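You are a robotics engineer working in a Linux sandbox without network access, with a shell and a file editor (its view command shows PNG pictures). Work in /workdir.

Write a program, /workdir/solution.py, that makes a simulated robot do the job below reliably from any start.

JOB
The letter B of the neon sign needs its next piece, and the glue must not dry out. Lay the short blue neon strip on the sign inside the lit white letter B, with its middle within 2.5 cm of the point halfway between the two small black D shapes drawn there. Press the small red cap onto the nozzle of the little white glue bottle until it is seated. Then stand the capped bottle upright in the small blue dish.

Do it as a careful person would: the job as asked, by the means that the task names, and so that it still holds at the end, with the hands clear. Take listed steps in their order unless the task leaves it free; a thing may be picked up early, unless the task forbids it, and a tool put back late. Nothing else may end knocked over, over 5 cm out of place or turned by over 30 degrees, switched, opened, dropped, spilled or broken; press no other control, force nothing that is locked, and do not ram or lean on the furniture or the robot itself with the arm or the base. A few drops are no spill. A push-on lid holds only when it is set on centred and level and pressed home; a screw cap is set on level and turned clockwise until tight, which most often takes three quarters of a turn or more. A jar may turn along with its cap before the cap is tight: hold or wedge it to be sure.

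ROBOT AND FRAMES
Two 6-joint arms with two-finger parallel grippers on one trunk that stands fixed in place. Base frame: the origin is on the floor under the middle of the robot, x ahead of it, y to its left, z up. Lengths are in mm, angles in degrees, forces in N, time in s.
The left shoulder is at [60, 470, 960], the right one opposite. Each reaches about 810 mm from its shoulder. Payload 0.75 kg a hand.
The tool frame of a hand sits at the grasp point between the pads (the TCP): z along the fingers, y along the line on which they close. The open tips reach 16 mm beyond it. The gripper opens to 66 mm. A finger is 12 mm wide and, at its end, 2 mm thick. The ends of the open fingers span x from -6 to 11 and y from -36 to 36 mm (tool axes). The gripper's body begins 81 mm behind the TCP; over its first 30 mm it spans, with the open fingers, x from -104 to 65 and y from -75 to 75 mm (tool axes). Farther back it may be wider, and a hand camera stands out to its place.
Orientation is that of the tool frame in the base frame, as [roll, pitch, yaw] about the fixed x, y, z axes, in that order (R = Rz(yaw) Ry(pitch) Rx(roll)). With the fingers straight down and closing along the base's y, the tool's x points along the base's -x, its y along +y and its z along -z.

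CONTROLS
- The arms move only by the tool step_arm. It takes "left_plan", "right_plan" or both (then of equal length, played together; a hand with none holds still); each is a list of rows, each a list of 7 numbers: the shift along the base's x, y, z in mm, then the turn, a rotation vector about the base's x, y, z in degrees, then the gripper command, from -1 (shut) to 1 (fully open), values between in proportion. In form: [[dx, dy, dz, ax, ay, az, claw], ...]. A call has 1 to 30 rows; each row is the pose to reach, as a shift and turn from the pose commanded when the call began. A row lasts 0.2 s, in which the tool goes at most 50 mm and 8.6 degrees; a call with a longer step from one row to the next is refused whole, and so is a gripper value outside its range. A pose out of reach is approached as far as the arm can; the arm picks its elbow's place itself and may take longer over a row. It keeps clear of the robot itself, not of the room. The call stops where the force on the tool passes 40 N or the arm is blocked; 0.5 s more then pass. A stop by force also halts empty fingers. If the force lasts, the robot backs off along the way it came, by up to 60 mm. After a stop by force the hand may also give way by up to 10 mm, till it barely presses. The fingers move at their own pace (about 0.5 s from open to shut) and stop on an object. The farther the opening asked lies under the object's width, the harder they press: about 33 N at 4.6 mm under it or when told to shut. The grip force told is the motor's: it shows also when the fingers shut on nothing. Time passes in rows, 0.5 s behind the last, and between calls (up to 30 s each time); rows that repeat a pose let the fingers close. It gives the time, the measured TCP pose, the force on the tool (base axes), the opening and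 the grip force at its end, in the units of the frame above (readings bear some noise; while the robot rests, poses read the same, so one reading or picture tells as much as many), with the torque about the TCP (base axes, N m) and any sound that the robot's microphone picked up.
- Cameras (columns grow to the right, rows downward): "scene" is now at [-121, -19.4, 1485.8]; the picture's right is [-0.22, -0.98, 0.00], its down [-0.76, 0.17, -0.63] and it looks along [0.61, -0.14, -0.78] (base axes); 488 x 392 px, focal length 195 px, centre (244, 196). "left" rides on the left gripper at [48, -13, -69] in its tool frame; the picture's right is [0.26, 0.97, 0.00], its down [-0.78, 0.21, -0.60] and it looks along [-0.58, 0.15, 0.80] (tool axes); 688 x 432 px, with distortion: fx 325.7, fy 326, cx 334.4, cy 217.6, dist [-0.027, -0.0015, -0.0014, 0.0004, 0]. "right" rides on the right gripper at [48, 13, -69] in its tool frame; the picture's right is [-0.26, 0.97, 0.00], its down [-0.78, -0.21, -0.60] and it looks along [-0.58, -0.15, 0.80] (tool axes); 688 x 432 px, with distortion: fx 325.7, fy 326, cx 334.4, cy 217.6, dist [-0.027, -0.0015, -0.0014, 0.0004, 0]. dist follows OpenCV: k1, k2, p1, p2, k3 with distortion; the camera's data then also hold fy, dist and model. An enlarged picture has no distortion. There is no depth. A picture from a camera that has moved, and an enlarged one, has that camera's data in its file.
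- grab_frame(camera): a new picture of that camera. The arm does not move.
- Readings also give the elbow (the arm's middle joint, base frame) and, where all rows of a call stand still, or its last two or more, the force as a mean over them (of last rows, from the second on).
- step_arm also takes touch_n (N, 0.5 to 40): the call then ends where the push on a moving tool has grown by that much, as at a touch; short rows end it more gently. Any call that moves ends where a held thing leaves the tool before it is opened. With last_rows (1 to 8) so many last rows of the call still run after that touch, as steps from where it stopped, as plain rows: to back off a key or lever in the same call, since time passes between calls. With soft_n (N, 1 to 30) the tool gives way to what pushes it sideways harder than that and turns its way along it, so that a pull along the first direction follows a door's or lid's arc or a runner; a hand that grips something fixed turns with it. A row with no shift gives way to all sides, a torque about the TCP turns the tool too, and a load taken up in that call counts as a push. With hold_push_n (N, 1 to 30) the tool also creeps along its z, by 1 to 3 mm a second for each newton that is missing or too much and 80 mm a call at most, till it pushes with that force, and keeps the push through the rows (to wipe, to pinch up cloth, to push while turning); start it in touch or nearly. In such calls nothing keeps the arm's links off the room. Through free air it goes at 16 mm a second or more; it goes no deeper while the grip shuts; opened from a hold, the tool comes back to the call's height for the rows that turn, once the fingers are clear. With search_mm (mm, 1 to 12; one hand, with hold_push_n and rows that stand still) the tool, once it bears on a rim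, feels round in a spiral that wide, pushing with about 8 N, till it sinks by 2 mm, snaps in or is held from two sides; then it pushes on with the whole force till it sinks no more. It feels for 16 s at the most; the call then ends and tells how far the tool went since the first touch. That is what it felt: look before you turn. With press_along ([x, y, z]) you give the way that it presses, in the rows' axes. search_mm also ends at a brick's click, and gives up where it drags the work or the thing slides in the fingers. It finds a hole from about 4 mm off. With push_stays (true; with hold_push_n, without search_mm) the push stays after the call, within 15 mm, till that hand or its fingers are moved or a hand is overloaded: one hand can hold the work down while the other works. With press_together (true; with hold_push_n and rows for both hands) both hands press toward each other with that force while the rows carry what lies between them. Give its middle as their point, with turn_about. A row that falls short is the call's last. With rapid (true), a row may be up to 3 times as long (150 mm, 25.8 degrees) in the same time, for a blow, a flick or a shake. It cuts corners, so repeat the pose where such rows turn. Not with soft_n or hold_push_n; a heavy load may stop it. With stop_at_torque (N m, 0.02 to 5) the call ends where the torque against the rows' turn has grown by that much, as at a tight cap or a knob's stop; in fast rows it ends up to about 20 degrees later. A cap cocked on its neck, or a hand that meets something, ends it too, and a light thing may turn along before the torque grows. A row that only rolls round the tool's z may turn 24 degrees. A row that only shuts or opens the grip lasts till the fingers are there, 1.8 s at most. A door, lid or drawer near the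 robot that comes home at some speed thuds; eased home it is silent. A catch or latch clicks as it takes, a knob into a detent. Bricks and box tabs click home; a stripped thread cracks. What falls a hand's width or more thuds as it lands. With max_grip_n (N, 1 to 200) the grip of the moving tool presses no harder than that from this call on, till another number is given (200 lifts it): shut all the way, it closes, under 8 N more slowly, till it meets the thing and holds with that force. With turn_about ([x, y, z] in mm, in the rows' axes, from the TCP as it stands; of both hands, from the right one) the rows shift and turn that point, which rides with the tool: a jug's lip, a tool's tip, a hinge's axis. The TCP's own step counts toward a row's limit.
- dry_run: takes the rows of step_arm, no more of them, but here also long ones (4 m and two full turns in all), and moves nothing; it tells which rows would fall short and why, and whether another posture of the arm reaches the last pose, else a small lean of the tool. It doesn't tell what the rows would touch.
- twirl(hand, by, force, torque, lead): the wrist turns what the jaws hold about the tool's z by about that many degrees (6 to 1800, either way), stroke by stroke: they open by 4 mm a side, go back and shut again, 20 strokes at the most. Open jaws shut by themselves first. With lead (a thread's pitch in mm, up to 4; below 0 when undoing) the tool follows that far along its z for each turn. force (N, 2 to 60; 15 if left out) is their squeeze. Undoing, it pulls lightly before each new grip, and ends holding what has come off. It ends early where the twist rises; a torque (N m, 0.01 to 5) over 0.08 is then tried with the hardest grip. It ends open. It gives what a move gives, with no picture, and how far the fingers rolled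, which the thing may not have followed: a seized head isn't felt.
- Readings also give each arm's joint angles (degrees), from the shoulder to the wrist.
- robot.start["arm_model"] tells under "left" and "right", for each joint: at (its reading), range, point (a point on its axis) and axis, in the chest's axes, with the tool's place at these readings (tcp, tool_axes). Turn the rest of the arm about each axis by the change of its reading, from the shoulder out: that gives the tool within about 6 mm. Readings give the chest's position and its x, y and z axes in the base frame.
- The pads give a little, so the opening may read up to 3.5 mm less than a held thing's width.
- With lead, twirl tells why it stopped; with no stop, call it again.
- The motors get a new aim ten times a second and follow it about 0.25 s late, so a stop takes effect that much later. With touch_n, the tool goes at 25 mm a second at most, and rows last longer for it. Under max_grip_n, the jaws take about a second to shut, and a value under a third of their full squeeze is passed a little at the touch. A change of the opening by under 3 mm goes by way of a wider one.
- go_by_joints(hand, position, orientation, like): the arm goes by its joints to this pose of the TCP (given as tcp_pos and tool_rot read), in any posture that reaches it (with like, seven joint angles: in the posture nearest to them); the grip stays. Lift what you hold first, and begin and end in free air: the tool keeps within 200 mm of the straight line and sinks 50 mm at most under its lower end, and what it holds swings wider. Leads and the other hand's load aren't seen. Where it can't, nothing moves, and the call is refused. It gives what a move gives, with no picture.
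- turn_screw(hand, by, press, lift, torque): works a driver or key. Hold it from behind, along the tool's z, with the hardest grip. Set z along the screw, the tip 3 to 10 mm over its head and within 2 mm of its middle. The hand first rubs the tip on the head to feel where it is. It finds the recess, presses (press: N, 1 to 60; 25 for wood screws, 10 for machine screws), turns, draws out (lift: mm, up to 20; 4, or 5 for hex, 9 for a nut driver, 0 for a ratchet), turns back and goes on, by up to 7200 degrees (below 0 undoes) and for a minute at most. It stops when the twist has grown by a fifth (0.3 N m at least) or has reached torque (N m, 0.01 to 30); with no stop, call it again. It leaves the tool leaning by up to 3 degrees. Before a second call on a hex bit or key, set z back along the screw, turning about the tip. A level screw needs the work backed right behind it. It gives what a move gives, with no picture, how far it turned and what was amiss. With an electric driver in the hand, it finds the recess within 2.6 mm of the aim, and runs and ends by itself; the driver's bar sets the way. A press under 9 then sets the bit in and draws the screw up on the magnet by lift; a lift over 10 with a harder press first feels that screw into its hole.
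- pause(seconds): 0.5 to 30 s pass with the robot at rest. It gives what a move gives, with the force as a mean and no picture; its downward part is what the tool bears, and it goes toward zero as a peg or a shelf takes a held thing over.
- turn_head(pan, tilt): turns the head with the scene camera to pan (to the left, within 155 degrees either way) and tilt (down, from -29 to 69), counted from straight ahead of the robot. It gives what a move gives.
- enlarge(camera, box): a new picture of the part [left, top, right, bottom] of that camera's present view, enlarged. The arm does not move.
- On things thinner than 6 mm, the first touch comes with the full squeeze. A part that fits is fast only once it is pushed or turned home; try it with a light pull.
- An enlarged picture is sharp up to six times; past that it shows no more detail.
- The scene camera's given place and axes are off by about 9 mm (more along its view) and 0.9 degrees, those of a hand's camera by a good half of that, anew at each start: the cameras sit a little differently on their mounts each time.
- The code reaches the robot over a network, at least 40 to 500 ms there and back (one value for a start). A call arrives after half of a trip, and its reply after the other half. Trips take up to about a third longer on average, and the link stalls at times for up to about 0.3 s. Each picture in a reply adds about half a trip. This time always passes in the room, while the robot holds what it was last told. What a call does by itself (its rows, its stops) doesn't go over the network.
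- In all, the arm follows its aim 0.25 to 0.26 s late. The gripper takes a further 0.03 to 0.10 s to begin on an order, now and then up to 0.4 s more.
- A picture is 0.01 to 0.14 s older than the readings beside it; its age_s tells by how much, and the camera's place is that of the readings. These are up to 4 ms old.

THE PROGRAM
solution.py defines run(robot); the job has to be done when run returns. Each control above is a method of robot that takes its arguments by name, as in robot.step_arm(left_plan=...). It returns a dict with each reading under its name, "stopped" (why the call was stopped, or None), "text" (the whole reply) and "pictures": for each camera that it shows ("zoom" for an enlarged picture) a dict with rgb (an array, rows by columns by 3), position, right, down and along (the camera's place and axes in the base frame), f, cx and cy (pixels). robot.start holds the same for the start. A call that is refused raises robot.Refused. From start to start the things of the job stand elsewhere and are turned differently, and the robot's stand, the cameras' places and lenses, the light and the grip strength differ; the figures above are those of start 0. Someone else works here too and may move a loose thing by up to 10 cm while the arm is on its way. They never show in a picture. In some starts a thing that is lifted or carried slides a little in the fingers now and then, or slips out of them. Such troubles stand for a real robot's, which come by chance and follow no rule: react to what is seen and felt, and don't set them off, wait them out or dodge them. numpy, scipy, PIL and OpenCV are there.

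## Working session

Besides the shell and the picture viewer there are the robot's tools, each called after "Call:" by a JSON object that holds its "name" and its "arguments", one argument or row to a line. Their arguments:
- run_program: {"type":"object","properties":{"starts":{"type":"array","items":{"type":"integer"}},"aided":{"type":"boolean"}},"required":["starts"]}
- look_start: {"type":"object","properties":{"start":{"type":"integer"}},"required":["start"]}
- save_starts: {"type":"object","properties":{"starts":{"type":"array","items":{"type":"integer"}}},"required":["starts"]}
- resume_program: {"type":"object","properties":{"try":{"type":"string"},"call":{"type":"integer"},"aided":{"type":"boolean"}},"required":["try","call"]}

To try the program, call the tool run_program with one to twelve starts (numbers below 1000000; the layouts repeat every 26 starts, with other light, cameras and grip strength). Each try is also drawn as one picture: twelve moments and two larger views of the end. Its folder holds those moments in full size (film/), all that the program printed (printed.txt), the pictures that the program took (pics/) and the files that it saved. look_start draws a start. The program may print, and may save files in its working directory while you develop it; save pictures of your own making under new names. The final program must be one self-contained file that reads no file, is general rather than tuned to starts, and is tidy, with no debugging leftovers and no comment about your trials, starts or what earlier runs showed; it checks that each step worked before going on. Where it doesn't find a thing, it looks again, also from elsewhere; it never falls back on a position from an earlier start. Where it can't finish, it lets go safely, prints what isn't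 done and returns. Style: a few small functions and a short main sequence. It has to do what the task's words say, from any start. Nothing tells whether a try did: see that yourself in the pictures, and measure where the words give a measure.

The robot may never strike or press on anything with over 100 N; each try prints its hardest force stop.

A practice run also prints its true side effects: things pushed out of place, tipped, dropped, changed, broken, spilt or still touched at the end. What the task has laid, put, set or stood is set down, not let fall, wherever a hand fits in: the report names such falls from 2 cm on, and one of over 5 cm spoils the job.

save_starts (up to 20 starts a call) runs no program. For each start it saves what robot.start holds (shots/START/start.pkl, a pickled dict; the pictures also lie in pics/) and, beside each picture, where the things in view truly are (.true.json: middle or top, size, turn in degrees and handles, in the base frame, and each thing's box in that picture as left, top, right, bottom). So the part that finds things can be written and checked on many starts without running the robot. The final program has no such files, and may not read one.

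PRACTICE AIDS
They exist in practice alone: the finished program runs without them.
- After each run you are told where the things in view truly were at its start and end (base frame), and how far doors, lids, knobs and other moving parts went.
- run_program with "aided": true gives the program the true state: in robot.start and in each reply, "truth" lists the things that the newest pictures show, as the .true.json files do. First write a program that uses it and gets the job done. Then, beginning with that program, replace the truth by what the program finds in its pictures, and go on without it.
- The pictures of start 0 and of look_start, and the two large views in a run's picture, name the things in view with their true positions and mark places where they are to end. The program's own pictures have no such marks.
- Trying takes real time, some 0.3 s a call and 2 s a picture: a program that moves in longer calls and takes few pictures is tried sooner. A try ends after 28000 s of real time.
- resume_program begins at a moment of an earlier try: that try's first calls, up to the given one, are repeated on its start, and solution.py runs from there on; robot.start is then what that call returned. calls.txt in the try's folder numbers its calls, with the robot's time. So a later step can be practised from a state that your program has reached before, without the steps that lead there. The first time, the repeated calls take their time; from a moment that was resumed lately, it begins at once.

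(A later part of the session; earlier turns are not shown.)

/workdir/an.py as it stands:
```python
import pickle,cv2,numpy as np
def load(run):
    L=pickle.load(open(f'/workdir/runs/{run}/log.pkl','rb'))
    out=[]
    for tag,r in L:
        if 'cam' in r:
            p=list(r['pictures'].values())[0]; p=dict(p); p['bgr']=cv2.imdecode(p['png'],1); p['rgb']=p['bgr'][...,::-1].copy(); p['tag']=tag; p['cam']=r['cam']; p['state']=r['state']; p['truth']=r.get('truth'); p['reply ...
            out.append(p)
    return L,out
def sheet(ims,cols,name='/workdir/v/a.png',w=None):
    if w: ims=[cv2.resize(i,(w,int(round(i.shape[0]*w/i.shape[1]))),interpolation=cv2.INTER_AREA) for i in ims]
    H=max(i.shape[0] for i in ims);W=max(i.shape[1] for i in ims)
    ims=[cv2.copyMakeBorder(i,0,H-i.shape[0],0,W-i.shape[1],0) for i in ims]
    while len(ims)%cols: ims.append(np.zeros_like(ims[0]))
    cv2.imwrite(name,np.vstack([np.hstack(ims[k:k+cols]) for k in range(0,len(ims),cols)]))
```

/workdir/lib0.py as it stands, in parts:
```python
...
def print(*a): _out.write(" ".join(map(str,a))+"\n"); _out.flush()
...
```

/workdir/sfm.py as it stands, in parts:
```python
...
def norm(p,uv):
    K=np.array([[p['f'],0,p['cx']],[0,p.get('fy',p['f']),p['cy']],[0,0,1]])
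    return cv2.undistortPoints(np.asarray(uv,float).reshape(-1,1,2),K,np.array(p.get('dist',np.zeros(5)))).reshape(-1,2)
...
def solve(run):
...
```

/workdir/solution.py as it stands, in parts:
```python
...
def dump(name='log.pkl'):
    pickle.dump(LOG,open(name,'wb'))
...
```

View /workdir/v/a.png

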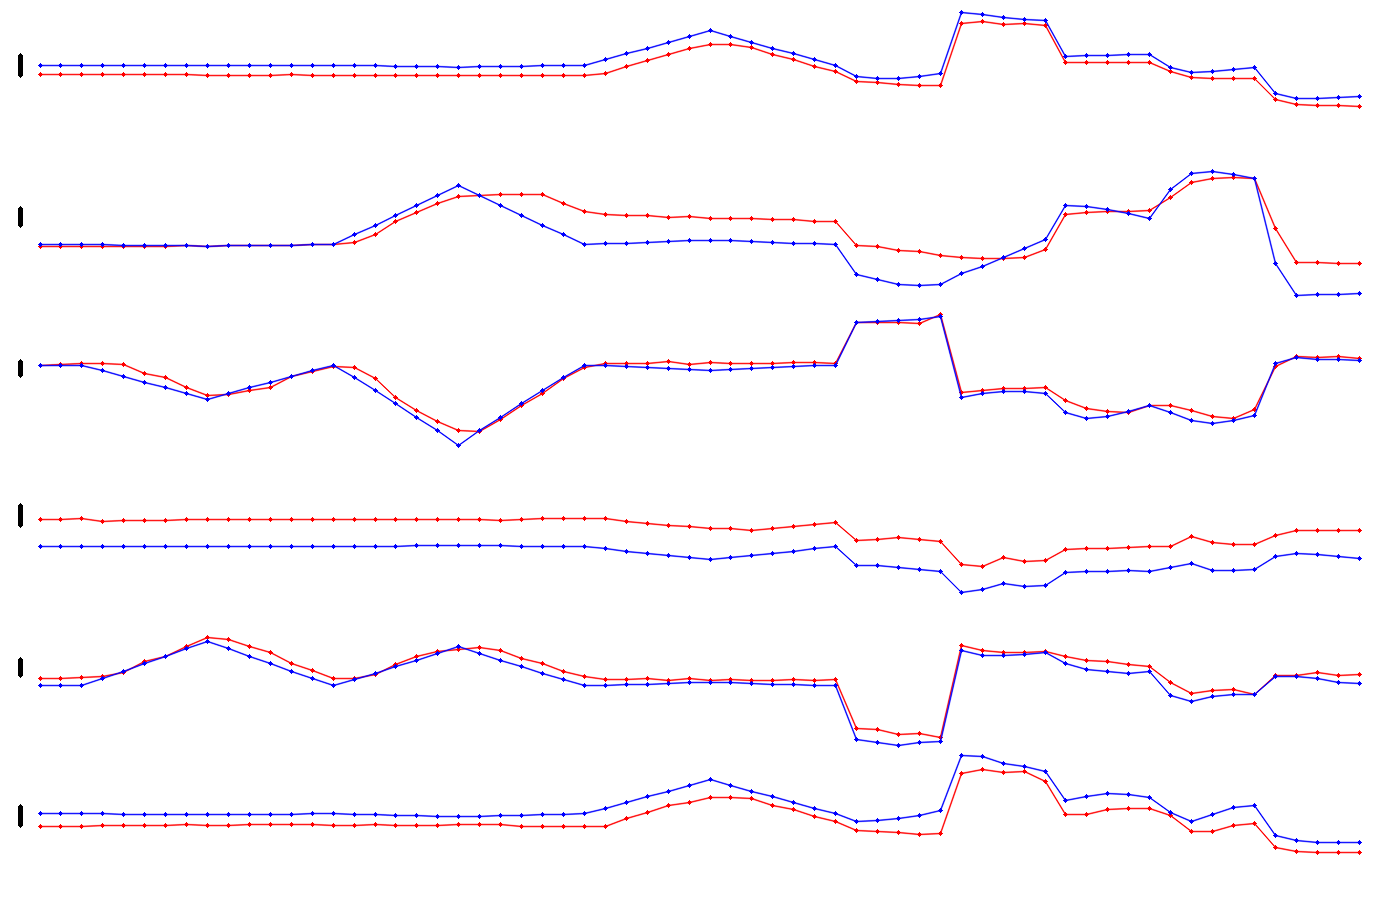

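```bash
cd /workdir; mkdir -p src; cat > src/a_geom.py <<'E'
"""Lay the neon strip in the letter B, cap the glue bottle and stand it in the dish.

Poses are 4x4 matrices in the base frame; lengths are in mm.
"""
import itertools

import cv2
import numpy as np
from scipy.optimize import least_squares
from scipy.spatial.transform import Rotation

UP = np.array([0.0, 0.0, 1.0])
JOINTS = [0, 1, 3, 4, 5, 6]                 # the readings that belong to real joints


class Trouble(Exception):
    """A step that cannot be finished."""


# ---------------------------------------------------------------- geometry

def unit(v):
    return v / np.linalg.norm(v, axis=-1, keepdims=True)


def turn(vector):
    """Rotation matrix of a rotation vector in degrees."""
    return cv2.Rodrigues(np.radians(np.asarray(vector, float)))[0]


def turn_of(matrix):
    return Rotation.from_matrix(matrix).as_rotvec(degrees=True)


def pose_of(position, rotation):
    pose = np.eye(4)
    pose[:3, :3], pose[:3, 3] = rotation, position
    return pose


def shifted(pose, by):
    return pose_of(pose[:3, 3] + by, pose[:3, :3])


def carried(pose, points):
    return points @ pose[:3, :3].T + pose[:3, 3]


def gap(start, end):
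    """Shift and turn that lead from one pose to another."""
    return np.r_[end[:3, 3] - start[:3, 3], turn_of(end[:3, :3] @ start[:3, :3].T)]


def advanced(pose, step):
    return pose_of(pose[:3, 3] + step[:3], turn(step[3:]) @ pose[:3, :3])


def leaning(heading, pitch=0.0, roll=0.0):
    """Tool axes with the fingers down, leaning toward the heading and to its left."""
    return turn([0, 0, heading]) @ turn([0, -pitch, 0]) @ turn([roll, 0, 0]) @ np.diag([-1.0, 1.0, -1.0])


class Chain:
    """Kinematics of one arm; joint angles are in degrees."""

    def __init__(self, start, side):
        model = start["arm_model"][side]
        chest = pose_of(start["chest position"], np.transpose(start["chest axes"]))
        self.zero = np.array(model["at"])[JOINTS]
        self.limits = np.array(model["range"])[JOINTS].T
        self.axes = unit(np.array(model["axis"])[JOINTS]) @ chest[:3, :3].T
        self.points = carried(chest, np.array(model["point"])[JOINTS])
        axes = Rotation.from_matrix(np.transpose(model["tool_axes"])).as_matrix()
        self.tool = chest @ pose_of(model["tcp"], axes)
        self.shoulder = self.points[1]
        self.hand_length = np.linalg.norm(self.tool[:3, 3] - self.points[4])
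        self.length = np.linalg.norm(np.diff(self.points[[1, 2, 4]], axis=0), axis=1).sum()

    def forward(self, angles, jacobian=False):
        link, axes, points = np.eye(4), [], []
        for axis, point, angle in zip(self.axes, self.points, angles - self.zero):
            axes.append(link[:3, :3] @ axis)
            points.append(carried(link, point))
            rotation = turn(axis * angle)
            link = link @ pose_of(point - rotation @ point, rotation)
        pose = link @ self.tool
        if not jacobian:
            return pose
        return pose, np.c_[np.radians(np.cross(axes, pose[:3, 3] - points)), axes].T

    def inverse(self, pose, near):
        angles = np.array(near, float)
        for _ in range(25):
            reached, jacobian = self.forward(angles, jacobian=True)
            step = np.linalg.solve(jacobian.T @ jacobian + 1e-4 * np.eye(6), jacobian.T @ gap(reached, pose))
            angles = np.clip(angles + step * min(1, 25 / (np.abs(step).max() + 1e-9)), *self.limits)
            if np.abs(step).max() < 0.01:
                break
        return angles

    def slack(self, pose):
        """How far the wrist stays inside the arm's reach."""
        return self.length - np.linalg.norm(pose[:3, 3] - self.hand_length * pose[:3, 2] - self.shoulder)
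E
cat > caltest.py <<'E'
import sys,time; exec(open('src/a_geom.py').read())
from an import load
np.set_printoptions(suppress=True,linewidth=200,precision=2)
from sfm import norm
def campose(p): return pose_of(p['position'],Rotation.from_matrix(np.array([p['right'],p['down'],p['along']]).T).as_matrix())
def truecam(ch,p,x):
    h=p['cam'];q=np.array(p['state'][h+'_joint angles'])[JOINTS]
    return ch[h].forward(q+x[:6])@pose_of(x[6:9],turn(x[9:]))@np.linalg.inv(ch[h].forward(q))@campose(p)
def feats(p):
    g=cv2.cvtColor(p['bgr'],cv2.COLOR_BGR2GRAY)
    k,d=cv2.SIFT_create(1200,contrastThreshold=0.012).detectAndCompute(g,p['mask'])
    return np.c_[norm(p,[q.pt for q in k]),np.ones(len(k))],np.sqrt(d/d.sum(1,keepdims=True))
def match(a,b):
    S=a[1]@b[1].T; best=S.argmax(1); D=np.sqrt(np.maximum(2+2*np.partition(-S,1,axis=1)[:,:2],1e-9))
    i=np.nonzero((D[:,0]<0.8*D[:,1])&(S.argmax(0)[best]==np.arange(len(best))))[0]
    if len(i)<15: return None
    u,v=a[0][i],b[0][best[i]]
    E,m=cv2.findEssentialMat(u[:,:2],v[:,:2],np.eye(3),cv2.USAC_MAGSAC,0.999,1.2/326)
    if E is None or m.sum()<12: return None
    m=m.ravel()>0
    return u[m],v[m]
SIG=np.tile([.6,.5,.5,2.5,2,2,4,4,4,.35,.35,.35],2)
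def calib(ch,P,M,idx):
    I=[];Jx=[];U=[];V=[]
    for a,i in enumerate(idx):
        for b,j in enumerate(idx):
            if M.get((i,j)) is not None:
                u,v=M[i,j];I+=[a]*len(u);Jx+=[b]*len(u);U.append(u);V.append(v)
    U=unit(np.vstack(U));V=unit(np.vstack(V))
    def res(y):
        x=y*SIG
        C=np.array([truecam(ch,P[i],x[:12] if P[i]['cam']=='right' else x[12:]) for i in idx])
        a=np.einsum('nij,nj->ni',C[I,:3,:3],U);b=np.einsum('nij,nj->ni',C[Jx,:3,:3],V);t=C[I,:3,3]-C[Jx,:3,3]
        ta,tb=np.cross(t,a),np.cross(t,b)
        return 326*(ta*b).sum(1)/np.sqrt((ta**2).sum(1)+(tb**2).sum(1))
    y=np.zeros(24)
    for s in (20,5,1.5,0.6):
        def f(y):
            e=res(y); return np.r_[np.sign(e)*s*np.sqrt(np.log1p((e/s)**2)),y*max(s,1)]
        y=least_squares(f,y,method='lm',max_nfev=150).x
    return y*SIG,np.median(abs(res(y))),len(U)
if __name__=='__main__':
  for run in sys.argv[1:]:
    L,P=load(run); P=[p for p in P if p['tag']=='pic']; ch={h:Chain(L[0][1],h) for h in ('left','right')}
    for c in ch:
        g=np.percentile(np.array([cv2.cvtColor(p['bgr'],cv2.COLOR_BGR2GRAY) for p in P if p['cam']==c]),85,axis=0)
        m=cv2.erode((g>70).astype(np.uint8),np.ones((11,11),np.uint8))
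        for p in P:
            if p['cam']==c: p['mask']=m
    t=time.time();F=[feats(p) for p in P]; M={(i,j):match(F[i],F[j]) for i in range(len(P)) for j in range(i)}; print('match',time.time()-t)
    rng=np.random.default_rng(0)
    for n in (22,8,8,8,8):
        idx=list(rng.choice(22,n,replace=False))+list(22+rng.choice(22,n,replace=False)); t=time.time()
        x,e,k=calib(ch,P,M,idx); print(n,k,round(e,2),x[:12],x[12:],round(time.time()-t))
        if n==22: np.save(f'runs/{run}/cal.npy',x)
E
OMP_NUM_THREADS=1 python3 caltest.py 004_start0 004_start26 004_start3
```

```text
match 49.74060368537903
22 17877 0.25 [-0.26 -0.12  0.35 -1.81  1.54 -1.67 -2.62 -5.66  7.92  0.02 -0.3  -0.05] [-0.26 -0.18  0.11  2.87 -1.94  1.34 -3.99  3.24  6.47 -0.22  0.1  -0.04] 20
8 1659 0.22 [ 0.   -0.11  0.04 -1.88  1.65 -1.51 -3.05 -5.78  6.84  0.03 -0.12 -0.05] [ 0.   -0.29  0.06  2.92 -1.8   1.38 -3.7   4.04  6.4  -0.2  -0.01 -0.04] 4
8 1973 0.24 [-0.29 -0.08  0.13 -1.84  1.75 -1.54 -3.16 -5.45  6.89  0.1  -0.12 -0.05] [-0.25 -0.47  0.36  2.89 -2.07  1.09 -3.9   3.34  6.38 -0.29  0.2  -0.03] 7
8 2115 0.23 [-0.28  0.03  0.14 -1.84  1.63 -1.74 -2.42 -5.82  7.33 -0.02 -0.33 -0.05] [-0.24 -0.06 -0.08  3.04 -1.74  1.27 -4.36  4.58  4.95 -0.07 -0.03 -0.04] 5
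8 3238 0.22 [-0.44  0.14  0.23 -1.82  1.7  -1.63 -3.08 -5.16  6.82 -0.03 -0.28 -0.05] [-0.34 -0.3   0.39  2.88 -2.35  1.24 -5.21  3.04  6.7  -0.21  0.42 -0.04] 6
match 48.1480553150177
22 17831 0.26 [-0.24 -0.2   0.43 -1.81  1.52 -1.47  1.83  2.22  7.28  0.01 -0.33 -0.04] [-0.26 -0.07 -0.08  2.86 -1.83  1.41 -2.62 -4.91 -0.88 -0.05 -0.01 -0.04] 20
8 1645 0.27 [ 0.04  0.02  0.07 -1.86  1.66 -1.32  1.29  2.03  6.57 -0.05 -0.08 -0.04] [-0.3  -0.13  0.02  2.9  -1.84  1.4  -2.36 -3.39 -1.23  0.07 -0.03 -0.04] 5
8 2051 0.24 [-0.19 -0.21  0.16 -1.83  1.62 -1.38  1.48  2.34  6.58  0.11 -0.25 -0.04] [-0.33 -0.38  0.09  2.85 -1.84  1.26 -2.45 -4.84 -0.81 -0.1  -0.   -0.04] 6
8 2195 0.25 [-0.15  0.11  0.32 -1.8   1.43 -1.42  1.18  2.47  6.86 -0.06 -0.33 -0.04] [-0.39 -0.07  0.14  3.   -1.9   1.38 -2.4  -4.41 -1.57  0.05 -0.05 -0.04] 7
8 3075 0.25 [-0.39 -0.14  0.53 -1.86  1.55 -1.5   1.81  2.58  6.63 -0.02 -0.24 -0.05] [-0.23 -0.17  0.21  2.96 -2.19  1.42 -4.16 -5.16 -0.19 -0.1   0.15 -0.04] 8
match 42.6261248588562
22 16492 0.23 [-0.4   0.24 -0.4   1.73  0.06  1.09 -1.31 -0.24 -3.85  0.28  0.03  0.03] [ 0.87 -0.08  0.62 -2.94 -0.94  1.01  5.21  7.54 -3.71  0.48 -0.37 -0.03] 18
8 1954 0.23 [-0.43  0.05 -0.34  1.73  0.05  1.14 -1.33 -0.45 -3.23  0.26  0.    0.03] [ 0.96 -0.07  0.41 -2.91 -0.85  1.03  5.19  7.73 -4.04  0.44 -0.35 -0.03] 5
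8 2012 0.21 [-0.53  0.1  -0.32  1.7   0.06  1.07 -0.87  0.01 -3.05  0.3  -0.06  0.03] [ 1.11 -0.34  0.77 -2.86 -1.1   1.12  4.29  7.21 -3.26  0.3  -0.31 -0.03] 6
8 2190 0.23 [-0.51  0.18 -0.35  1.74  0.    1.08 -1.38  0.03 -3.53  0.27  0.07  0.03] [ 0.8   0.07  0.41 -2.95 -0.89  1.01  5.03  6.83 -2.86  0.4  -0.32 -0.03] 5
8 2065 0.24 [-0.36  0.18 -0.4   1.71  0.02  1.06 -1.18  0.11 -3.59  0.3  -0.01  0.03] [ 0.84 -0.13  0.68 -2.96 -0.97  1.07  5.11  7.61 -3.93  0.44 -0.38 -0.03] 4
```

```bash
cd /workdir; cat > src/b_arm.py <<'E'


# ---------------------------------------------------------------- pictures

class View:
    """An undistorted picture, with the arm's joint angles when it was taken."""

    def __init__(self, picture, arm):
        self.arm, self.angles = arm, arm.read_angles()
        axes = Rotation.from_matrix(np.c_[picture["right"], picture["down"], picture["along"]])
        self.in_hand = np.linalg.inv(arm.forward(self.angles)) @ pose_of(picture["position"], axes.as_matrix())
        self.f = picture["f"]
        self.lens = np.array([[self.f, 0, picture["cx"]], [0, picture.get("fy", self.f), picture["cy"]], [0, 0, 1]])
        self.rgb = np.ascontiguousarray(picture["rgb"][..., :3])
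        if "dist" in picture:
            self.rgb = cv2.undistort(self.rgb, self.lens, np.array(picture["dist"], float))
        self.place()

    def place(self):
        """Set the camera's pose from the arm's present calibration."""
        errors = self.arm.errors
        self.tool = self.arm.forward(self.angles + errors[:6])
        self.pose = self.tool @ pose_of(errors[6:9], turn(errors[9:])) @ self.in_hand

    def pixels(self, points):
        local = (points - self.pose[:3, 3]) @ self.pose[:3, :3] @ self.lens.T
        return local[..., :2] / np.maximum(local[..., 2:], 1.0)

    def local_rays(self, pixels):
        return unit(np.c_[pixels, np.ones(len(pixels))] @ np.linalg.inv(self.lens).T)


# ---------------------------------------------------------------- arms

class Arm(Chain):
    """One arm, moved in true poses: its joint errors and its joints' dead bands are made up for."""

    DEAD_BAND = np.zeros((2, 6))

    def __init__(self, robot, side):
        super().__init__(robot.start, side)
        self.robot, self.side, self.reply = robot, side, robot.start
        self.sign = 1 if side == "left" else -1
        self.errors = np.zeros(12)          # joint offsets, then the camera mount's shift and turn
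        self.aim = self.read_angles()       # what the joints were last told
        self.opening = 66.0

    def reading(self, name):
        return self.reply[f"{self.side}_{name}"]

    def read_angles(self):
        axes = Rotation.from_euler("xyz", self.reading("tool_rot"), degrees=True).as_matrix()
        return self.inverse(pose_of(self.reading("tcp_pos"), axes), np.array(self.reading("joint angles"))[JOINTS])

    def angles(self):
        return self.read_angles() + self.errors[:6]

    def pose(self):
        return self.forward(self.angles())

    def play(self, aims, **options):
        """Send a list of joint aims as rows."""
        rows, base = [], self.forward(self.aim)
        for aim in aims:
            while len(rows) < 30:
                step = gap(self.forward(self.aim), self.forward(aim))
                share = 1 / max(1, np.linalg.norm(step[:3]) / 42, np.linalg.norm(step[3:]) / 7)
                self.aim = self.aim + share * (aim - self.aim)
                rows.append([*gap(base, self.forward(self.aim)).tolist(), self.opening / 33 - 1])
                if share == 1:
                    break
            else:
                break
        self.reply = self.robot.step_arm(**{f"{self.side}_plan": rows}, **options)

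    def follow(self, path, **options):
        """Run through a list of true joint angles, leading each joint by its dead band."""
        last = self.read_angles()
        lead, aims = self.aim - last, []
        low, high = np.minimum(self.DEAD_BAND[0], lead), np.maximum(self.DEAD_BAND[1], lead)
        for angles in np.array(path) - self.errors[:6]:
            lead = np.clip(lead + 5 * (angles - last), low, high)
            aims.append(angles + lead)
            last = angles
        self.play(aims + aims[-1:], **options)

    def swing(self, pose):
        """Go by the joints, through free air."""
        start = self.angles()
        goal = self.inverse(pose, start)
        step = gap(self.forward(start), pose)
        rows = int(np.clip(max(np.linalg.norm(step[:3]) / 22, np.linalg.norm(step[3:]) / 4.5), 3, 24))
        shares = np.sin(np.linspace(0, np.pi / 2, rows + 1)[1:])
        self.follow([start + share * (goal - start) for share in shares])

    def glide(self, pose, pace=10.0, **options):
        """Go in a straight line, by about `pace` mm a row."""
        angles = self.angles()
        start = self.forward(angles)
        step = gap(start, pose)
        rows = int(np.clip(np.ceil(max(np.linalg.norm(step[:3]) / pace, np.linalg.norm(step[3:]) / 3.5)), 1, 26))
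        path = []
        for share in np.linspace(0, 1, rows + 1)[1:]:
            angles = self.inverse(advanced(start, share * step), angles)
            path.append(angles)
        self.follow(path, **options)

    def grip(self, opening, **options):
        self.opening = opening
        self.play([self.aim] * 3, **options)

    def look(self, box=None):
        reply = (self.robot.grab_frame(camera=self.side) if box is None else
                 self.robot.enlarge(camera=self.side, box=[int(edge) for edge in box]))
        return View(reply["pictures"][self.side if box is None else "zoom"], self)
E
cat > src/c_cal.py <<'E'


# ---------------------------------------------------------------- calibration

# x, y toward the arm's own side, z, heading toward the other side, pitch, roll
SURVEY = [(250, 190, 1070, 10, 0, 0), (290, 60, 1060, -10, 5, 10), (330, 230, 1025, 55, 10, 0),
          (400, 160, 1015, 70, 0, -12), (440, 190, 1030, 10, -5, 18), (490, 100, 1020, 30, 25, 0),
          (410, 40, 1020, 0, 18, 22), (330, 70, 1010, -30, 12, 15), (370, -10, 1040, 50, 25, 0),
          (280, 100, 1040, 80, 0, -12)]
ERROR_SPREAD = np.array([0.6, 0.5, 0.5, 2.5, 2, 2, 4, 4, 4, 0.35, 0.35, 0.35])


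def park(arm):
    arm.swing(pose_of([235, arm.sign * 310, 1090], leaning(-arm.sign * 20)))


def survey(arm):
    views = []
    for x, y, z, heading, pitch, roll in SURVEY:
        arm.swing(pose_of([x, arm.sign * y, z], leaning(-arm.sign * heading, pitch, -arm.sign * roll)))
        views.append(arm.look())
    park(arm)
    return views


def features(views):
    """Rays and descriptors of the image features of one camera, its fingers left out."""
    greys = [cv2.cvtColor(view.rgb, cv2.COLOR_RGB2GRAY) for view in views]
    brightest = np.percentile(greys, 85, axis=0)
    free = cv2.erode(np.uint8(brightest > 0.35 * np.percentile(brightest, 90)), np.ones((11, 11)))
    for view, grey in zip(views, greys):
        keys, codes = cv2.SIFT_create(1200, contrastThreshold=0.012).detectAndCompute(grey, free)
        yield view.local_rays([key.pt for key in keys]), np.sqrt(codes / codes.sum(1, keepdims=True))


def matched_rays(first, second):
    likeness = first[1] @ second[1].T
    rows, best = np.arange(len(likeness)), likeness.argmax(1)
    mutual, top = likeness.argmax(0)[best] == rows, likeness[rows, best]
    likeness[rows, best] = 0
    keep = mutual & (1 - top < 0.64 * (1 - likeness.max(1)))
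    a, b = first[0][keep], second[0][best[keep]]
    if len(a) >= 15:
        _, agree = cv2.findEssentialMat(a[:, :2] / a[:, 2:], b[:, :2] / b[:, 2:], np.eye(3),
                                        cv2.USAC_MAGSAC, 0.999, 0.0037)
        if agree is not None and agree.sum() >= 12:
            return a[agree.ravel() > 0], b[agree.ravel() > 0]
    return a[:0], b[:0]


def calibrate(arms, views):
    """Fit joint offsets and camera mounts so that rays to the same feature meet."""
    views = [[view for view in views if view.arm is arm] for arm in arms]
    found = [feature for own in views for feature in features(own)]
    views = sum(views, [])
    pairs = list(itertools.combinations(range(len(views)), 2))
    matches = [matched_rays(found[i], found[j]) for i, j in pairs]
    first, second = np.repeat(pairs, [len(a) for a, _ in matches], axis=0).T
    rays_a, rays_b = map(np.vstack, zip(*matches))

    def misses(scaled):
        for arm, errors in zip(arms, scaled.reshape(-1, 12)):
            arm.errors = errors * ERROR_SPREAD
        for view in views:
            view.place()
        poses = np.array([view.pose for view in views])
        a = np.einsum("nij,nj->ni", poses[first, :3, :3], rays_a)
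        b = np.einsum("nij,nj->ni", poses[second, :3, :3], rays_b)
        base = poses[first, :3, 3] - poses[second, :3, 3]
        across_a, across_b = np.cross(base, a), np.cross(base, b)
        return views[0].f * (across_a * b).sum(1) / np.sqrt((across_a ** 2 + across_b ** 2).sum(1))

    def cost(scaled, width):
        miss = misses(scaled)
        return np.r_[np.sign(miss) * width * np.sqrt(np.log1p((miss / width) ** 2)), scaled * max(width, 1)]

    scaled = np.zeros(12 * len(arms))
    for width in (20, 5, 1.5, 0.6):
        scaled = least_squares(cost, scaled, args=(width,), max_nfev=12).x
    if np.sum(np.abs(misses(scaled)) < 1) < 300:
        raise Trouble("the hand cameras could not be calibrated")
E
cat > src/dev.py <<'E'


# ======== DEV ========
import pickle, time as _time, traceback
np.set_printoptions(suppress=True, linewidth=200, precision=2)
_out = open("out.txt", "w")
LOG = []
def say(*a):
    _out.write(" ".join(str(np.round(x, 2)) if isinstance(x, (float, np.floating)) else str(x) for x in a) + "\n"); _out.flush()
class Proxy:
    def __init__(s, robot):
        s._r = robot; s.start = robot.start; s.Refused = robot.Refused; s.T = {}; s.n = 0; s.t = 0
        s._log('start', {}, robot.start)
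    def _log(s, name, kw, r):
        for t in r.get('truth', []): s.T[t['name']] = t
        s.t = r.get('time', s.t)
        r2 = dict(r)
        if r.get('pictures'):
            r2['pictures'] = {c: {**{k: v for k, v in p.items() if k != 'rgb'}, 'png': cv2.imencode('.png', p['rgb'][..., ::-1])[1]} for c, p in r['pictures'].items()}
        LOG.append((name, kw, r2))
        if r.get('stopped'): say('   STOPPED', s.n, r['stopped'])
        for k in r:
            if 'sound' in k or 'heard' in k or 'micro' in k: say('   SOUND', s.n, k, r[k])
    def __getattr__(s, name):
        f = getattr(s._r, name)
        def call(**kw):
            r = f(**kw); s.n += 1; s._log(name, kw, r); return r
        return call
VIEWS = []
_vi = View.__init__
def _vinit(self, picture, arm):
    _vi(self, picture, arm); self.n = len(LOG) - 1
    VIEWS.append(dict(n=self.n, side=arm.side, angles=self.angles, width=arm.reading('width'), opening=arm.opening))
View.__init__ = _vinit
ARMS = []
_ai = Arm.__init__
def _ainit(self, *a):
    _ai(self, *a); ARMS.append(self)
Arm.__init__ = _ainit
MOVES = []
_fo = Arm.follow
def _follow(self, path, **kw):
    q0 = self.angles(); _fo(self, path, **kw)
    MOVES.append(dict(n=len(LOG) - 1, side=self.side, q0=q0, path=np.array(path), q1=self.angles(), lead=self.aim - self.read_angles(), err=gap(self.forward(path[-1]), self.pose())))
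Arm.follow = _follow
_main = run
def run(robot):
    p = Proxy(robot)
    try: _main(p)
    except Exception: say(traceback.format_exc()); print(traceback.format_exc()[-600:])
    finally: pickle.dump(dict(log=LOG, views=VIEWS, moves=MOVES, errors={a.side: a.errors for a in ARMS}), open('log.pkl', 'wb'))
E
cat > src/x1.py <<'E'


def zoom_on(arm, point, radius, view):
    c = view.pixels(point); r = view.f * radius / np.linalg.norm(point - view.pose[:3, 3])
    return arm.look(np.r_[c - [1.59 * r, r], c + [1.59 * r, r]].clip(0, [688, 432, 688, 432]))
def run(robot):
    arms = [Arm(robot, s) for s in ('left', 'right')]
    for a in arms: park(a)
    views = [v for a in arms for v in survey(a)]
    t = _time.time(); calibrate(arms, views); say('cal', _time.time() - t)
    for a in arms: say(a.errors)
    T = robot.T; cap = np.array(T['glue cap']['centre']); bot = np.array(T['glue bottle']['centre']); dish = np.array(T['dish for end caps']['top']); strip = np.array(T['blue neon piece']['centre'])
    L, R = arms
    def visit(arm, obj, back, z, head, pitch, rad):
        hd = np.array([np.cos(np.radians(head)), np.sin(np.radians(head)), 0])
        P = pose_of(np.r_[(obj - back * hd)[:2], z], leaning(head, pitch))
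        if arm.slack(P) < 12: say('far'); return
        arm.swing(shifted(P, [0, 0, 25])); arm.glide(P); v = arm.look(); zoom_on(arm, obj, rad, v)
    for back, z, head, pitch in ((0, 930, 50, 15), (20, 915, 30, 30), (10, 905, 60, 0)): visit(R, cap, back, z, head, pitch, 22)
    R.swing(pose_of([400, -100, 1000], leaning(20, 20)))
    for back, z, head, pitch in ((30, 950, 0, 30), (10, 925, 5, 38)): visit(R, strip, back, z, head, pitch, 35)
    park(R)
    for back, z, head, pitch in ((0, 975, -50, 15), (30, 965, -30, 30), (20, 965, -60, 25)): visit(L, bot + [0, 0, 5], back, z, head, pitch, 45)
    visit(L, dish, 20, 980, -40, 0, 50)
    for a in arms:
        a.swing(pose_of([400, a.sign * 130, 1040], leaning(-a.sign * 40, 0)))
        for w in (66, 40, 20, 0):
            a.grip(w); a.look([170, 60, 550, 300])
        a.grip(66); park(a)
E
cat > mk.sh <<'E'
#!/bin/bash
# mk.sh parts... -> solution.py
cd /workdir/src; cat "$@" > ../solution.py; python3 -m py_compile ../solution.py
E
chmod +x mk.sh; ./mk.sh a_geom.py b_arm.py c_cal.py x1.py dev.py
```

```text
(no output)
```

Call:
{"name": "run_program", "arguments": {
  "starts": [0,3],
  "aided": true
}}

```text
start 0: the program ran to its end; ended at 182 s after 96 calls; force stops 0; side effects: none; picture: runs/006_start0/film.png
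truly, at the start (base frame, mm): blue neon piece middle [578.0, -20.0, 860.0], turned 0.0 degrees; neon sign middle [578.0, -426.0, 857.0], turned -90.0 degrees; glue bottle middle [432.0, 52.0, 890.0], turned 13.0 degrees; dish for end caps top [388.0, 183.0, 854.0], turned 82.0 degrees; glue cap middle [380.0, -60.0, 866.0], turned -90.0 degrees; silicone end cap middle [350.0, -393.0, 857.0], turned -120.0 degrees; nearly used up roll of clear tape middle [572.0, 78.0, 873.0], turned -90.0 degrees; short jack lead middle [579.0, 166.0, 852.0]; iron cord middle [617.0, 140.0, 888.0]; yellow and black pliers middle [622.0, -171.0, 859.0], turned -67.0 degrees; power jack with screw terminals middle [612.0, 171.0, 856.0], turned 160.0 degrees; tube of solder wire middle [500.0, 370.0, 857.0], turned -4.0 degrees; moving handle of the yellow and black pliers middle [637.0, -158.0, 859.0], turned to -0.0 degrees (shut 0.0, open 32.0)
truly, at the end (base frame, mm): blue neon piece middle [578.0, -20.0, 860.0], turned 0.0 degrees; neon sign middle [578.0, -426.0, 857.0], turned -90.0 degrees; glue bottle middle [432.0, 52.0, 890.0], turned 13.0 degrees; dish for end caps top [388.0, 183.0, 854.0], turned 82.0 degrees; silicone end cap middle [350.0, -393.0, 857.0], turned -120.0 degrees; grinding wheel middle [373.0, 545.0, 915.0], turned to 0.0 degrees (shut 0.0, open 360.0); neon flex end middle [360.0, -526.0, 865.0]; tube of solder wire middle [500.0, 370.0, 857.0], turned -4.0 degrees; glue cap middle [380.0, -60.0, 866.0], turned -90.0 degrees; longer bendable neon piece middle [534.0, -382.0, 860.0], turned -96.0 degrees; segment middle [533.0, -394.0, 860.0], turned to 0.0 degrees (shut -60.0, open 60.0); segment middle [532.0, -404.0, 860.0], turned to 0.0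 degrees (shut -60.0, open 60.0); segment middle [531.0, -415.0, 860.0], turned to 0.0 degrees (shut -60.0, open 60.0); short jack lead middle [579.0, 166.0, 852.0]
truly, parts that move: moving handle of the yellow and black pliers turns from 0 (shut) to 32 (open) degrees: -0 at the start, -0 to -0 on the way, -0 at the end; grinding wheel turns from 0 (shut) to 360 (open) degrees: 0 at the start, 0 to 0 on the way, 0 at the end; moving handle of the orange side pliers turns from 0 (shut) to 32 (open) degrees: 0 at the start, 0 to 0 on the way, 0 at the end; soldering station switch turns from -12 (shut) to 12 (open) degrees: 12 at the start, 12 to 12 on the way, 12 at the end; segment turns from -60 (shut) to 60 (open) degrees: 0 at the start, 0 to 0 on the way, 0 at the end; temperature dial turns from 0 (shut) to 270 (open) degrees: 180 at the start, 180 to 180 on the way, 180 at the end; segment turns from -60 (shut) to 60 (open) degrees: 0 at the start, 0 to 0 on the way, 0 at the end; segment turns from -60 (shut) to 60 (open) degrees: 0 at the start, 0 to 0 on the way, 0 at the end

start 3: the program ran to its end; ended at 184 s after 96 calls; force stops 0; side effects: none; picture: runs/006_start3/film.png
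truly, at the start (base frame, mm): blue neon piece middle [528.0, 30.0, 860.0], turned 0.0 degrees; neon sign middle [528.0, -376.0, 857.0], turned -90.0 degrees; glue bottle middle [350.0, 107.0, 890.0], turned -41.0 degrees; dish for end caps top [361.0, 199.0, 854.0], turned -85.0 degrees; glue cap middle [330.0, -10.0, 866.0], turned -90.0 degrees; nearly used up roll of clear tape middle [522.0, 128.0, 873.0], turned -90.0 degrees; yellow bottle top middle [526.0, 148.0, 855.0], turned -90.0 degrees; short jack lead middle [529.0, 216.0, 852.0]; iron cord middle [567.0, 190.0, 888.0]; power jack with screw terminals middle [562.0, 221.0, 856.0], turned 160.0 degrees; tube of solder wire middle [450.0, 420.0, 857.0], turned -4.0 degrees; silicone end cap middle [300.0, -343.0, 857.0], turned -120.0 degrees; orange side pliers middle [605.0, 272.0, 855.0], turned 11.0 degrees; moving handle of the orange side pliers middle [593.0, 292.0, 855.0], turned to 0.0 degrees (shut 0.0, open 32.0); yellow and black pliers middle [572.0, -121.0, 859.0], turned -67.0 degrees; moving handle of the yellow and black pliers middle [587.0, -108.0, 859.0], turned to -0.0 degrees (shut 0.0, open 32.0)
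truly, at the end (base frame, mm): blue neon piece middle [528.0, 30.0, 860.0], turned 0.0 degrees; neon sign middle [528.0, -376.0, 857.0], turned -90.0 degrees; glue bottle middle [350.0, 107.0, 890.0], turned -41.0 degrees; dish for end caps top [361.0, 199.0, 854.0], turned -85.0 degrees; silicone end cap middle [300.0, -343.0, 857.0], turned -120.0 degrees; neon flex end middle [311.0, -476.0, 865.0]; tube of solder wire middle [450.0, 420.0, 857.0], turned -4.0 degrees; segment middle [483.0, -344.0, 860.0], turned to 0.0 degrees (shut -60.0, open 60.0); longer bendable neon piece middle [484.0, -332.0, 860.0], turned -96.0 degrees; segment middle [482.0, -354.0, 860.0], turned to 0.0 degrees (shut -60.0, open 60.0); segment middle [481.0, -364.0, 860.0], turned to 0.0 degrees (shut -60.0, open 60.0); grinding wheel middle [323.0, 595.0, 915.0], turned to 0.0 degrees (shut 0.0, open 360.0); short jack lead middle [529.0, 216.0, 852.0]; glue cap middle [330.0, -10.0, 866.0], turned -90.0 degrees; nearly used up roll of clear tape middle [522.0, 128.0, 873.0], turned -90.0 degrees; iron cord middle [567.0, 190.0, 888.0]
truly, parts that move: moving handle of the orange side pliers turns from 0 (shut) to 32 (open) degrees: 0 at the start, 0 to 0 on the way, 0 at the end; moving handle of the yellow and black pliers turns from 0 (shut) to 32 (open) degrees: -0 at the start, -0 to -0 on the way, -0 at the end; grinding wheel turns from 0 (shut) to 360 (open) degrees: 0 at the start, 0 to 0 on the way, 0 at the end; soldering station switch turns from -12 (shut) to 12 (open) degrees: 12 at the start, 12 to 12 on the way, 12 at the end; segment turns from -60 (shut) to 60 (open) degrees: 0 at the start, 0 to 0 on the way, 0 at the end; temperature dial turns from 0 (shut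) to 270 (open) degrees: 180 at the start, 180 to 180 on the way, 180 at the end; moving handle of the black side pliers turns from 0 (shut) to 32 (open) degrees: 0 at the start, 0 to 0 on the way, 0 at the end; segment turns from -60 (shut) to 60 (open) degrees: 0 at the start, 0 to 0 on the way, 0 at the end
```

```bash
cd /workdir; cat runs/006_start0/out.txt runs/006_start3/out.txt; cat > off.py <<'E'
"""offline access to a dev run"""
import pickle,sys,os,glob,time,types
def source(parts):
    return ''.join(open('/workdir/src/'+p).read() for p in parts)
PARTS=sorted(os.path.basename(p) for p in glob.glob('/workdir/src/[a-m]_*.py'))
exec(source(PARTS))
from an import sheet
np.set_printoptions(suppress=True,linewidth=200,precision=2)
class Run:
    def __init__(s,run):
        s.D=pickle.load(open(f'/workdir/runs/{run}/log.pkl','rb')); s.log=s.D['log']; s.moves=s.D['moves']; s.name=run
        rb=types.SimpleNamespace(start=s.log[0][2])
        s.arms={h:Arm(rb,h) for h in ('left','right')}
        for h,a in s.arms.items(): a.errors=s.D['errors'][h]
        s.T={}
        for _,_,r in s.log[::-1]:
            for t in r.get('truth',[]): s.T[t['name']]=t
        s.views=[]
        for v in s.D['views']:
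            a=s.arms[v['side']]; p=dict(list(s.log[v['n']][2]['pictures'].values())[0]); p['rgb']=cv2.imdecode(p['png'],1)[...,::-1]
            a.reply=[r for _,_,r in s.log[:v['n']+1] if 'left_tcp_pos' in r][-1]
            w=View(p,a); w.n=v['n']; w.width=v['width']; w.truth={t['name']:t for t in s.log[v['n']][2].get('truth',[])}; s.views.append(w)
def bgr(v): return v.rgb[...,::-1].copy()
E
python3 - <<'E'
from off import *
r=Run('006_start0'); print(len(r.views))
sheet([bgr(v) for v in r.views[21:38:2]]+[bgr(r.views[i]) for i in (38,40,41)],3,w=620)
E
```

```text
cal 12.29
[-0.14 -0.21  0.05  2.86 -1.84  1.43 -4.33  2.9   5.41 -0.22  0.07 -0.04]
[-0.18 -0.15  0.24 -1.83  1.69 -1.7  -2.47 -5.53  7.61  0.03 -0.31 -0.05]
far
far
cal 12.65
[ 0.87  0.11  0.55 -3.   -1.04  1.02  5.21  7.06 -3.39  0.46 -0.37 -0.03]
[-0.42  0.3  -0.38  1.69  0.    1.13 -1.21 -0.06 -3.64  0.28  0.03  0.03]
far
far
42
```

View /workdir/v/a.png

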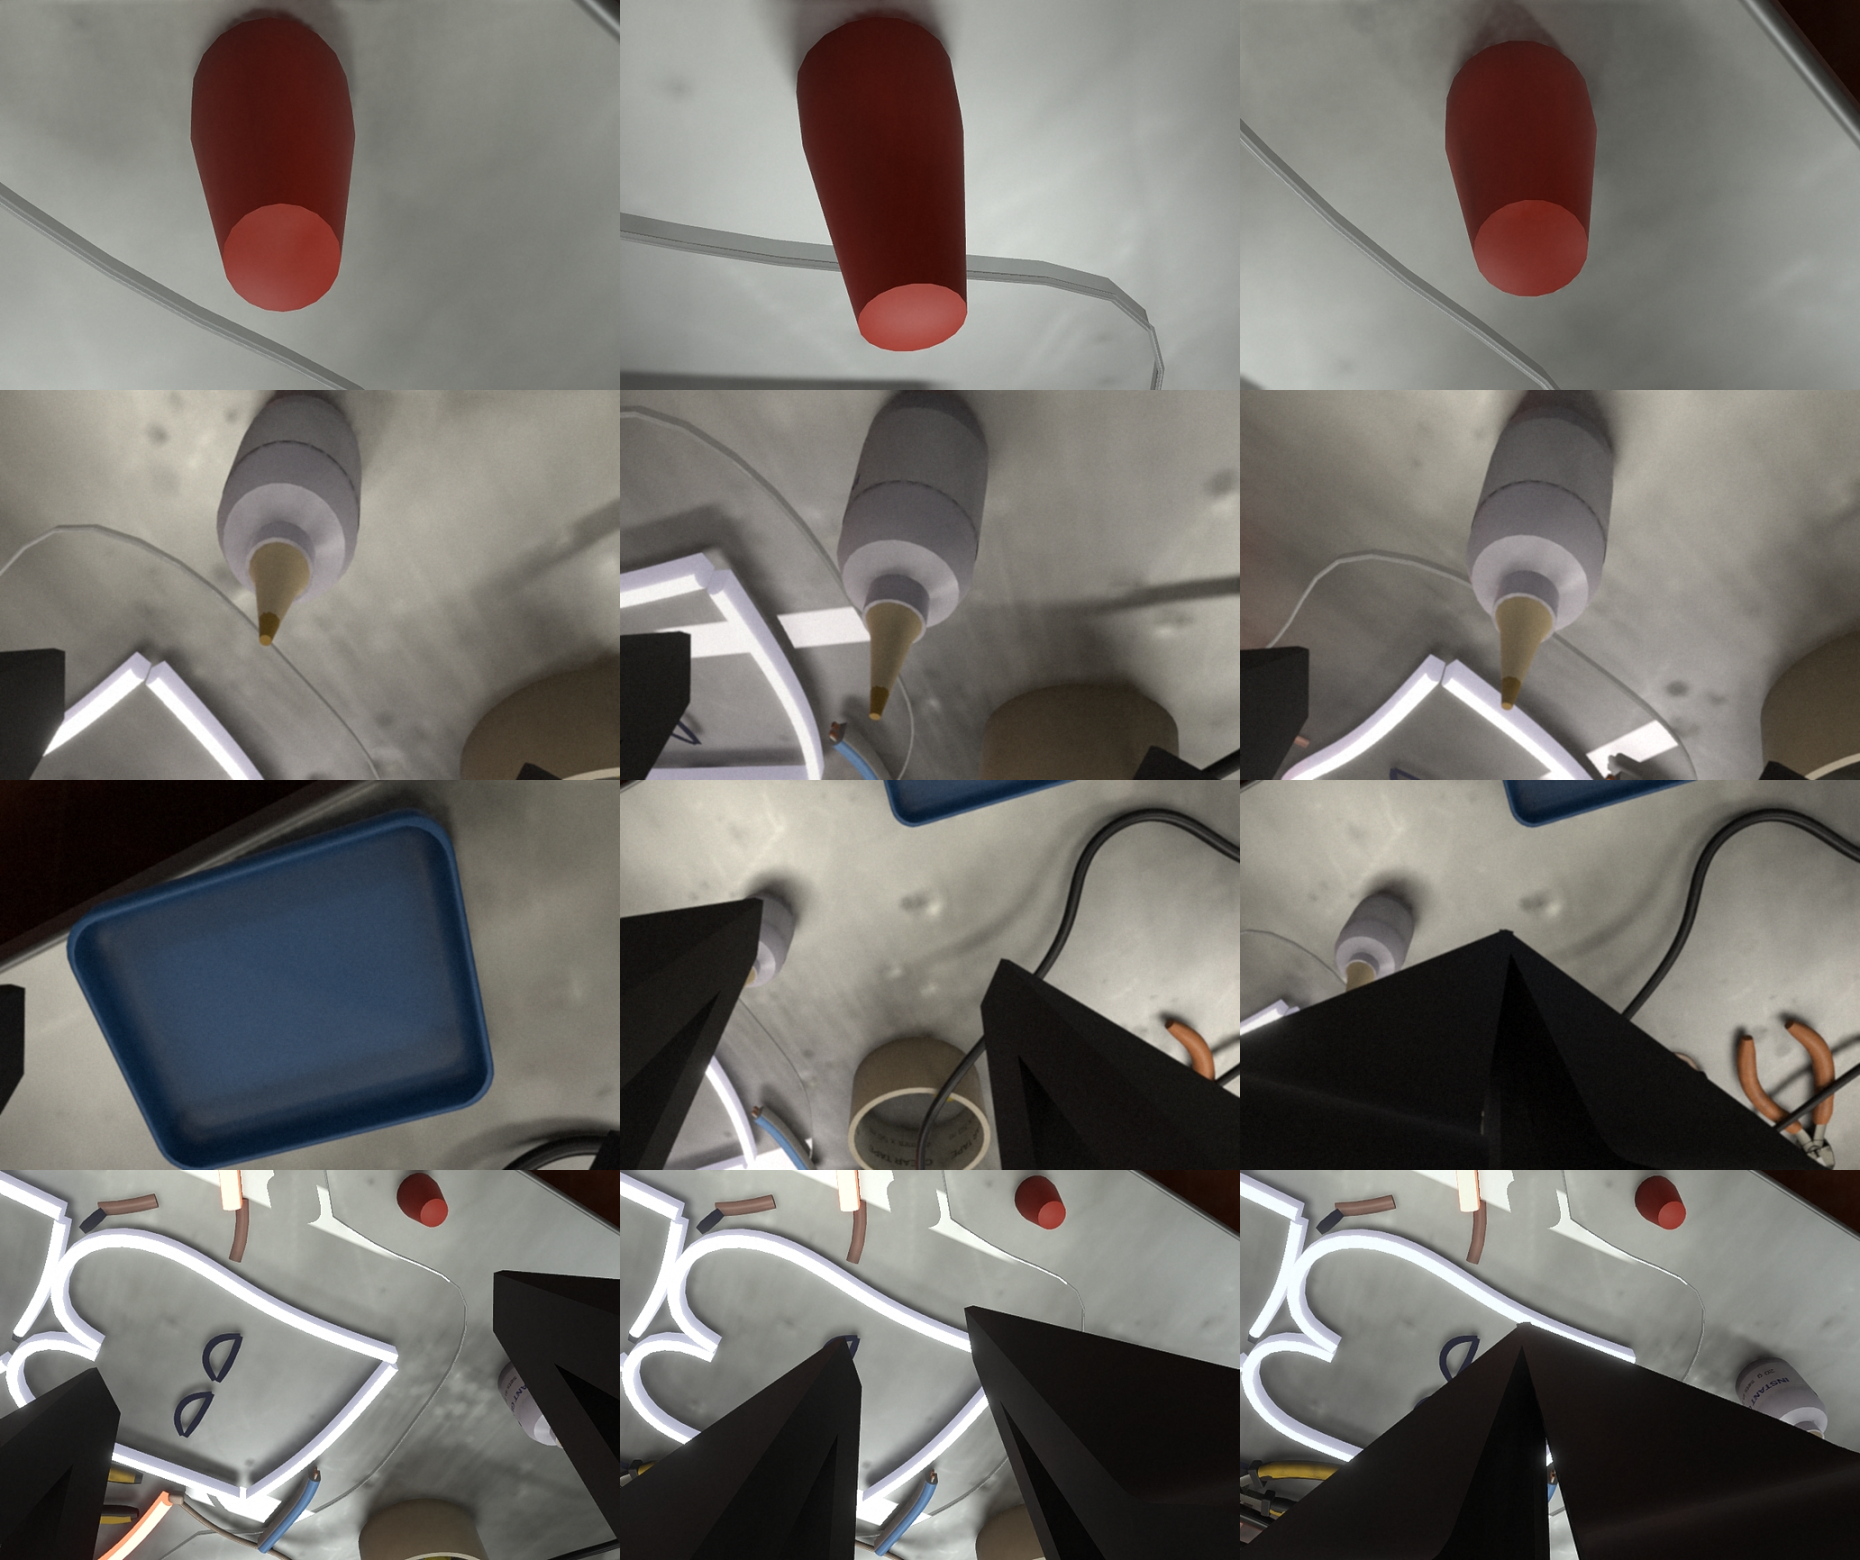

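```bash
cd /workdir; python3 - <<'E'
from off import *
for run in ('006_start0','006_start3'):
  r=Run(run)
  for h in ('left','right'):
    M=[m for m in r.moves if m['side']==h]
    d=np.array([m['path'][-1]-m['q0'] for m in M]); lead=np.array([m['lead'] for m in M])
    print(run,h)
    for nm,s in (('neg',d<-3),('pos',d>3)):
        print('  ',nm,'mean',np.array([lead[s[:,j],j].mean() for j in range(6)]),'sd',np.array([lead[s[:,j],j].std() for j in range(6)]))
r=Run('006_start0')
def circ(c,rad,z): a=np.linspace(0,2*np.pi,60); return np.c_[c[0]+rad*np.cos(a),c[1]+rad*np.sin(a),z+0*a]
def red(v):
    f=v.rgb.astype(float); return (f[...,0]-f[...,1])/(f[...,0]+f[...,1]+10)>0.25
def support(m,n=48):
    c=max(cv2.findContours(m.astype(np.uint8),cv2.RETR_EXTERNAL,cv2.CHAIN_APPROX_NONE)[0],key=cv2.contourArea)[:,0]
    a=np.linspace(0,2*np.pi,n,endpoint=False); D=np.c_[np.cos(a),np.sin(a)]; return D,(c@D.T).max(0)+0.5
for run in ('006_start0','006_start3'):
    r=Run(run); V=[r.views[i] for i in (21,23,25)]; S=[support(red(v)) for v in V]
    def res(x):
        P=np.vstack([circ(x,x[3],x[2]),circ(x,x[4],x[2]+x[5]),circ(x,x[6],x[2]+x[7])])
        return np.concatenate([(v.pixels(P)@D.T).max(0)-s for v,(D,s) in zip(V,S)])
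    c=r.T['glue cap']['centre']
    o=least_squares(res,[c[0],c[1],850,10,10,10,6,33],loss='soft_l1'); print(c,o.x,np.std(o.fun))
E
```

```text
006_start0 left
   neg mean [ 0.47 -1.02 -0.31 -1.15 -0.43  0.69] sd [0.19 0.44 0.51 0.64 0.56 0.29]
   pos mean [ 0.46  0.46  0.34 -0.89 -0.41  0.76] sd [0.31 0.3  0.63 0.48 0.62 0.56]
006_start0 right
   neg mean [ 0.57 -1.14 -0.56 -1.02 -0.31  0.56] sd [0.25 0.42 0.25 0.74 0.46 0.3 ]
   pos mean [ 0.43  0.56  0.53 -0.79 -0.4   0.65] sd [0.25 0.19 0.7  0.4  0.47 0.54]
006_start3 left
   neg mean [ 0.12 -1.12 -0.89 -0.84  0.02  0.46] sd [0.2  0.43 0.25 0.69 0.42 0.39]
   pos mean [ 0.29  0.61  0.25 -0.57 -0.03  0.28] sd [0.31 0.17 0.56 0.43 0.29 0.51]
006_start3 right
   neg mean [ 0.58 -0.76 -0.7  -0.98 -0.4   0.58] sd [0.36 0.5  0.36 0.7  0.58 0.34]
   pos mean [ 0.27  0.77  0.37 -0.78 -0.43  0.45] sd [0.32 0.27 0.93 0.46 0.47 0.52]
[380.0, -60.0, 866.0] [379.73 -64.9  849.58   8.62   8.68   6.87   5.45  32.82] 1.4907603674380212
[330.0, -10.0, 866.0] [331.18  -7.87 847.99   8.57   8.57   9.29   5.5   32.4 ] 0.7992945448859492
```

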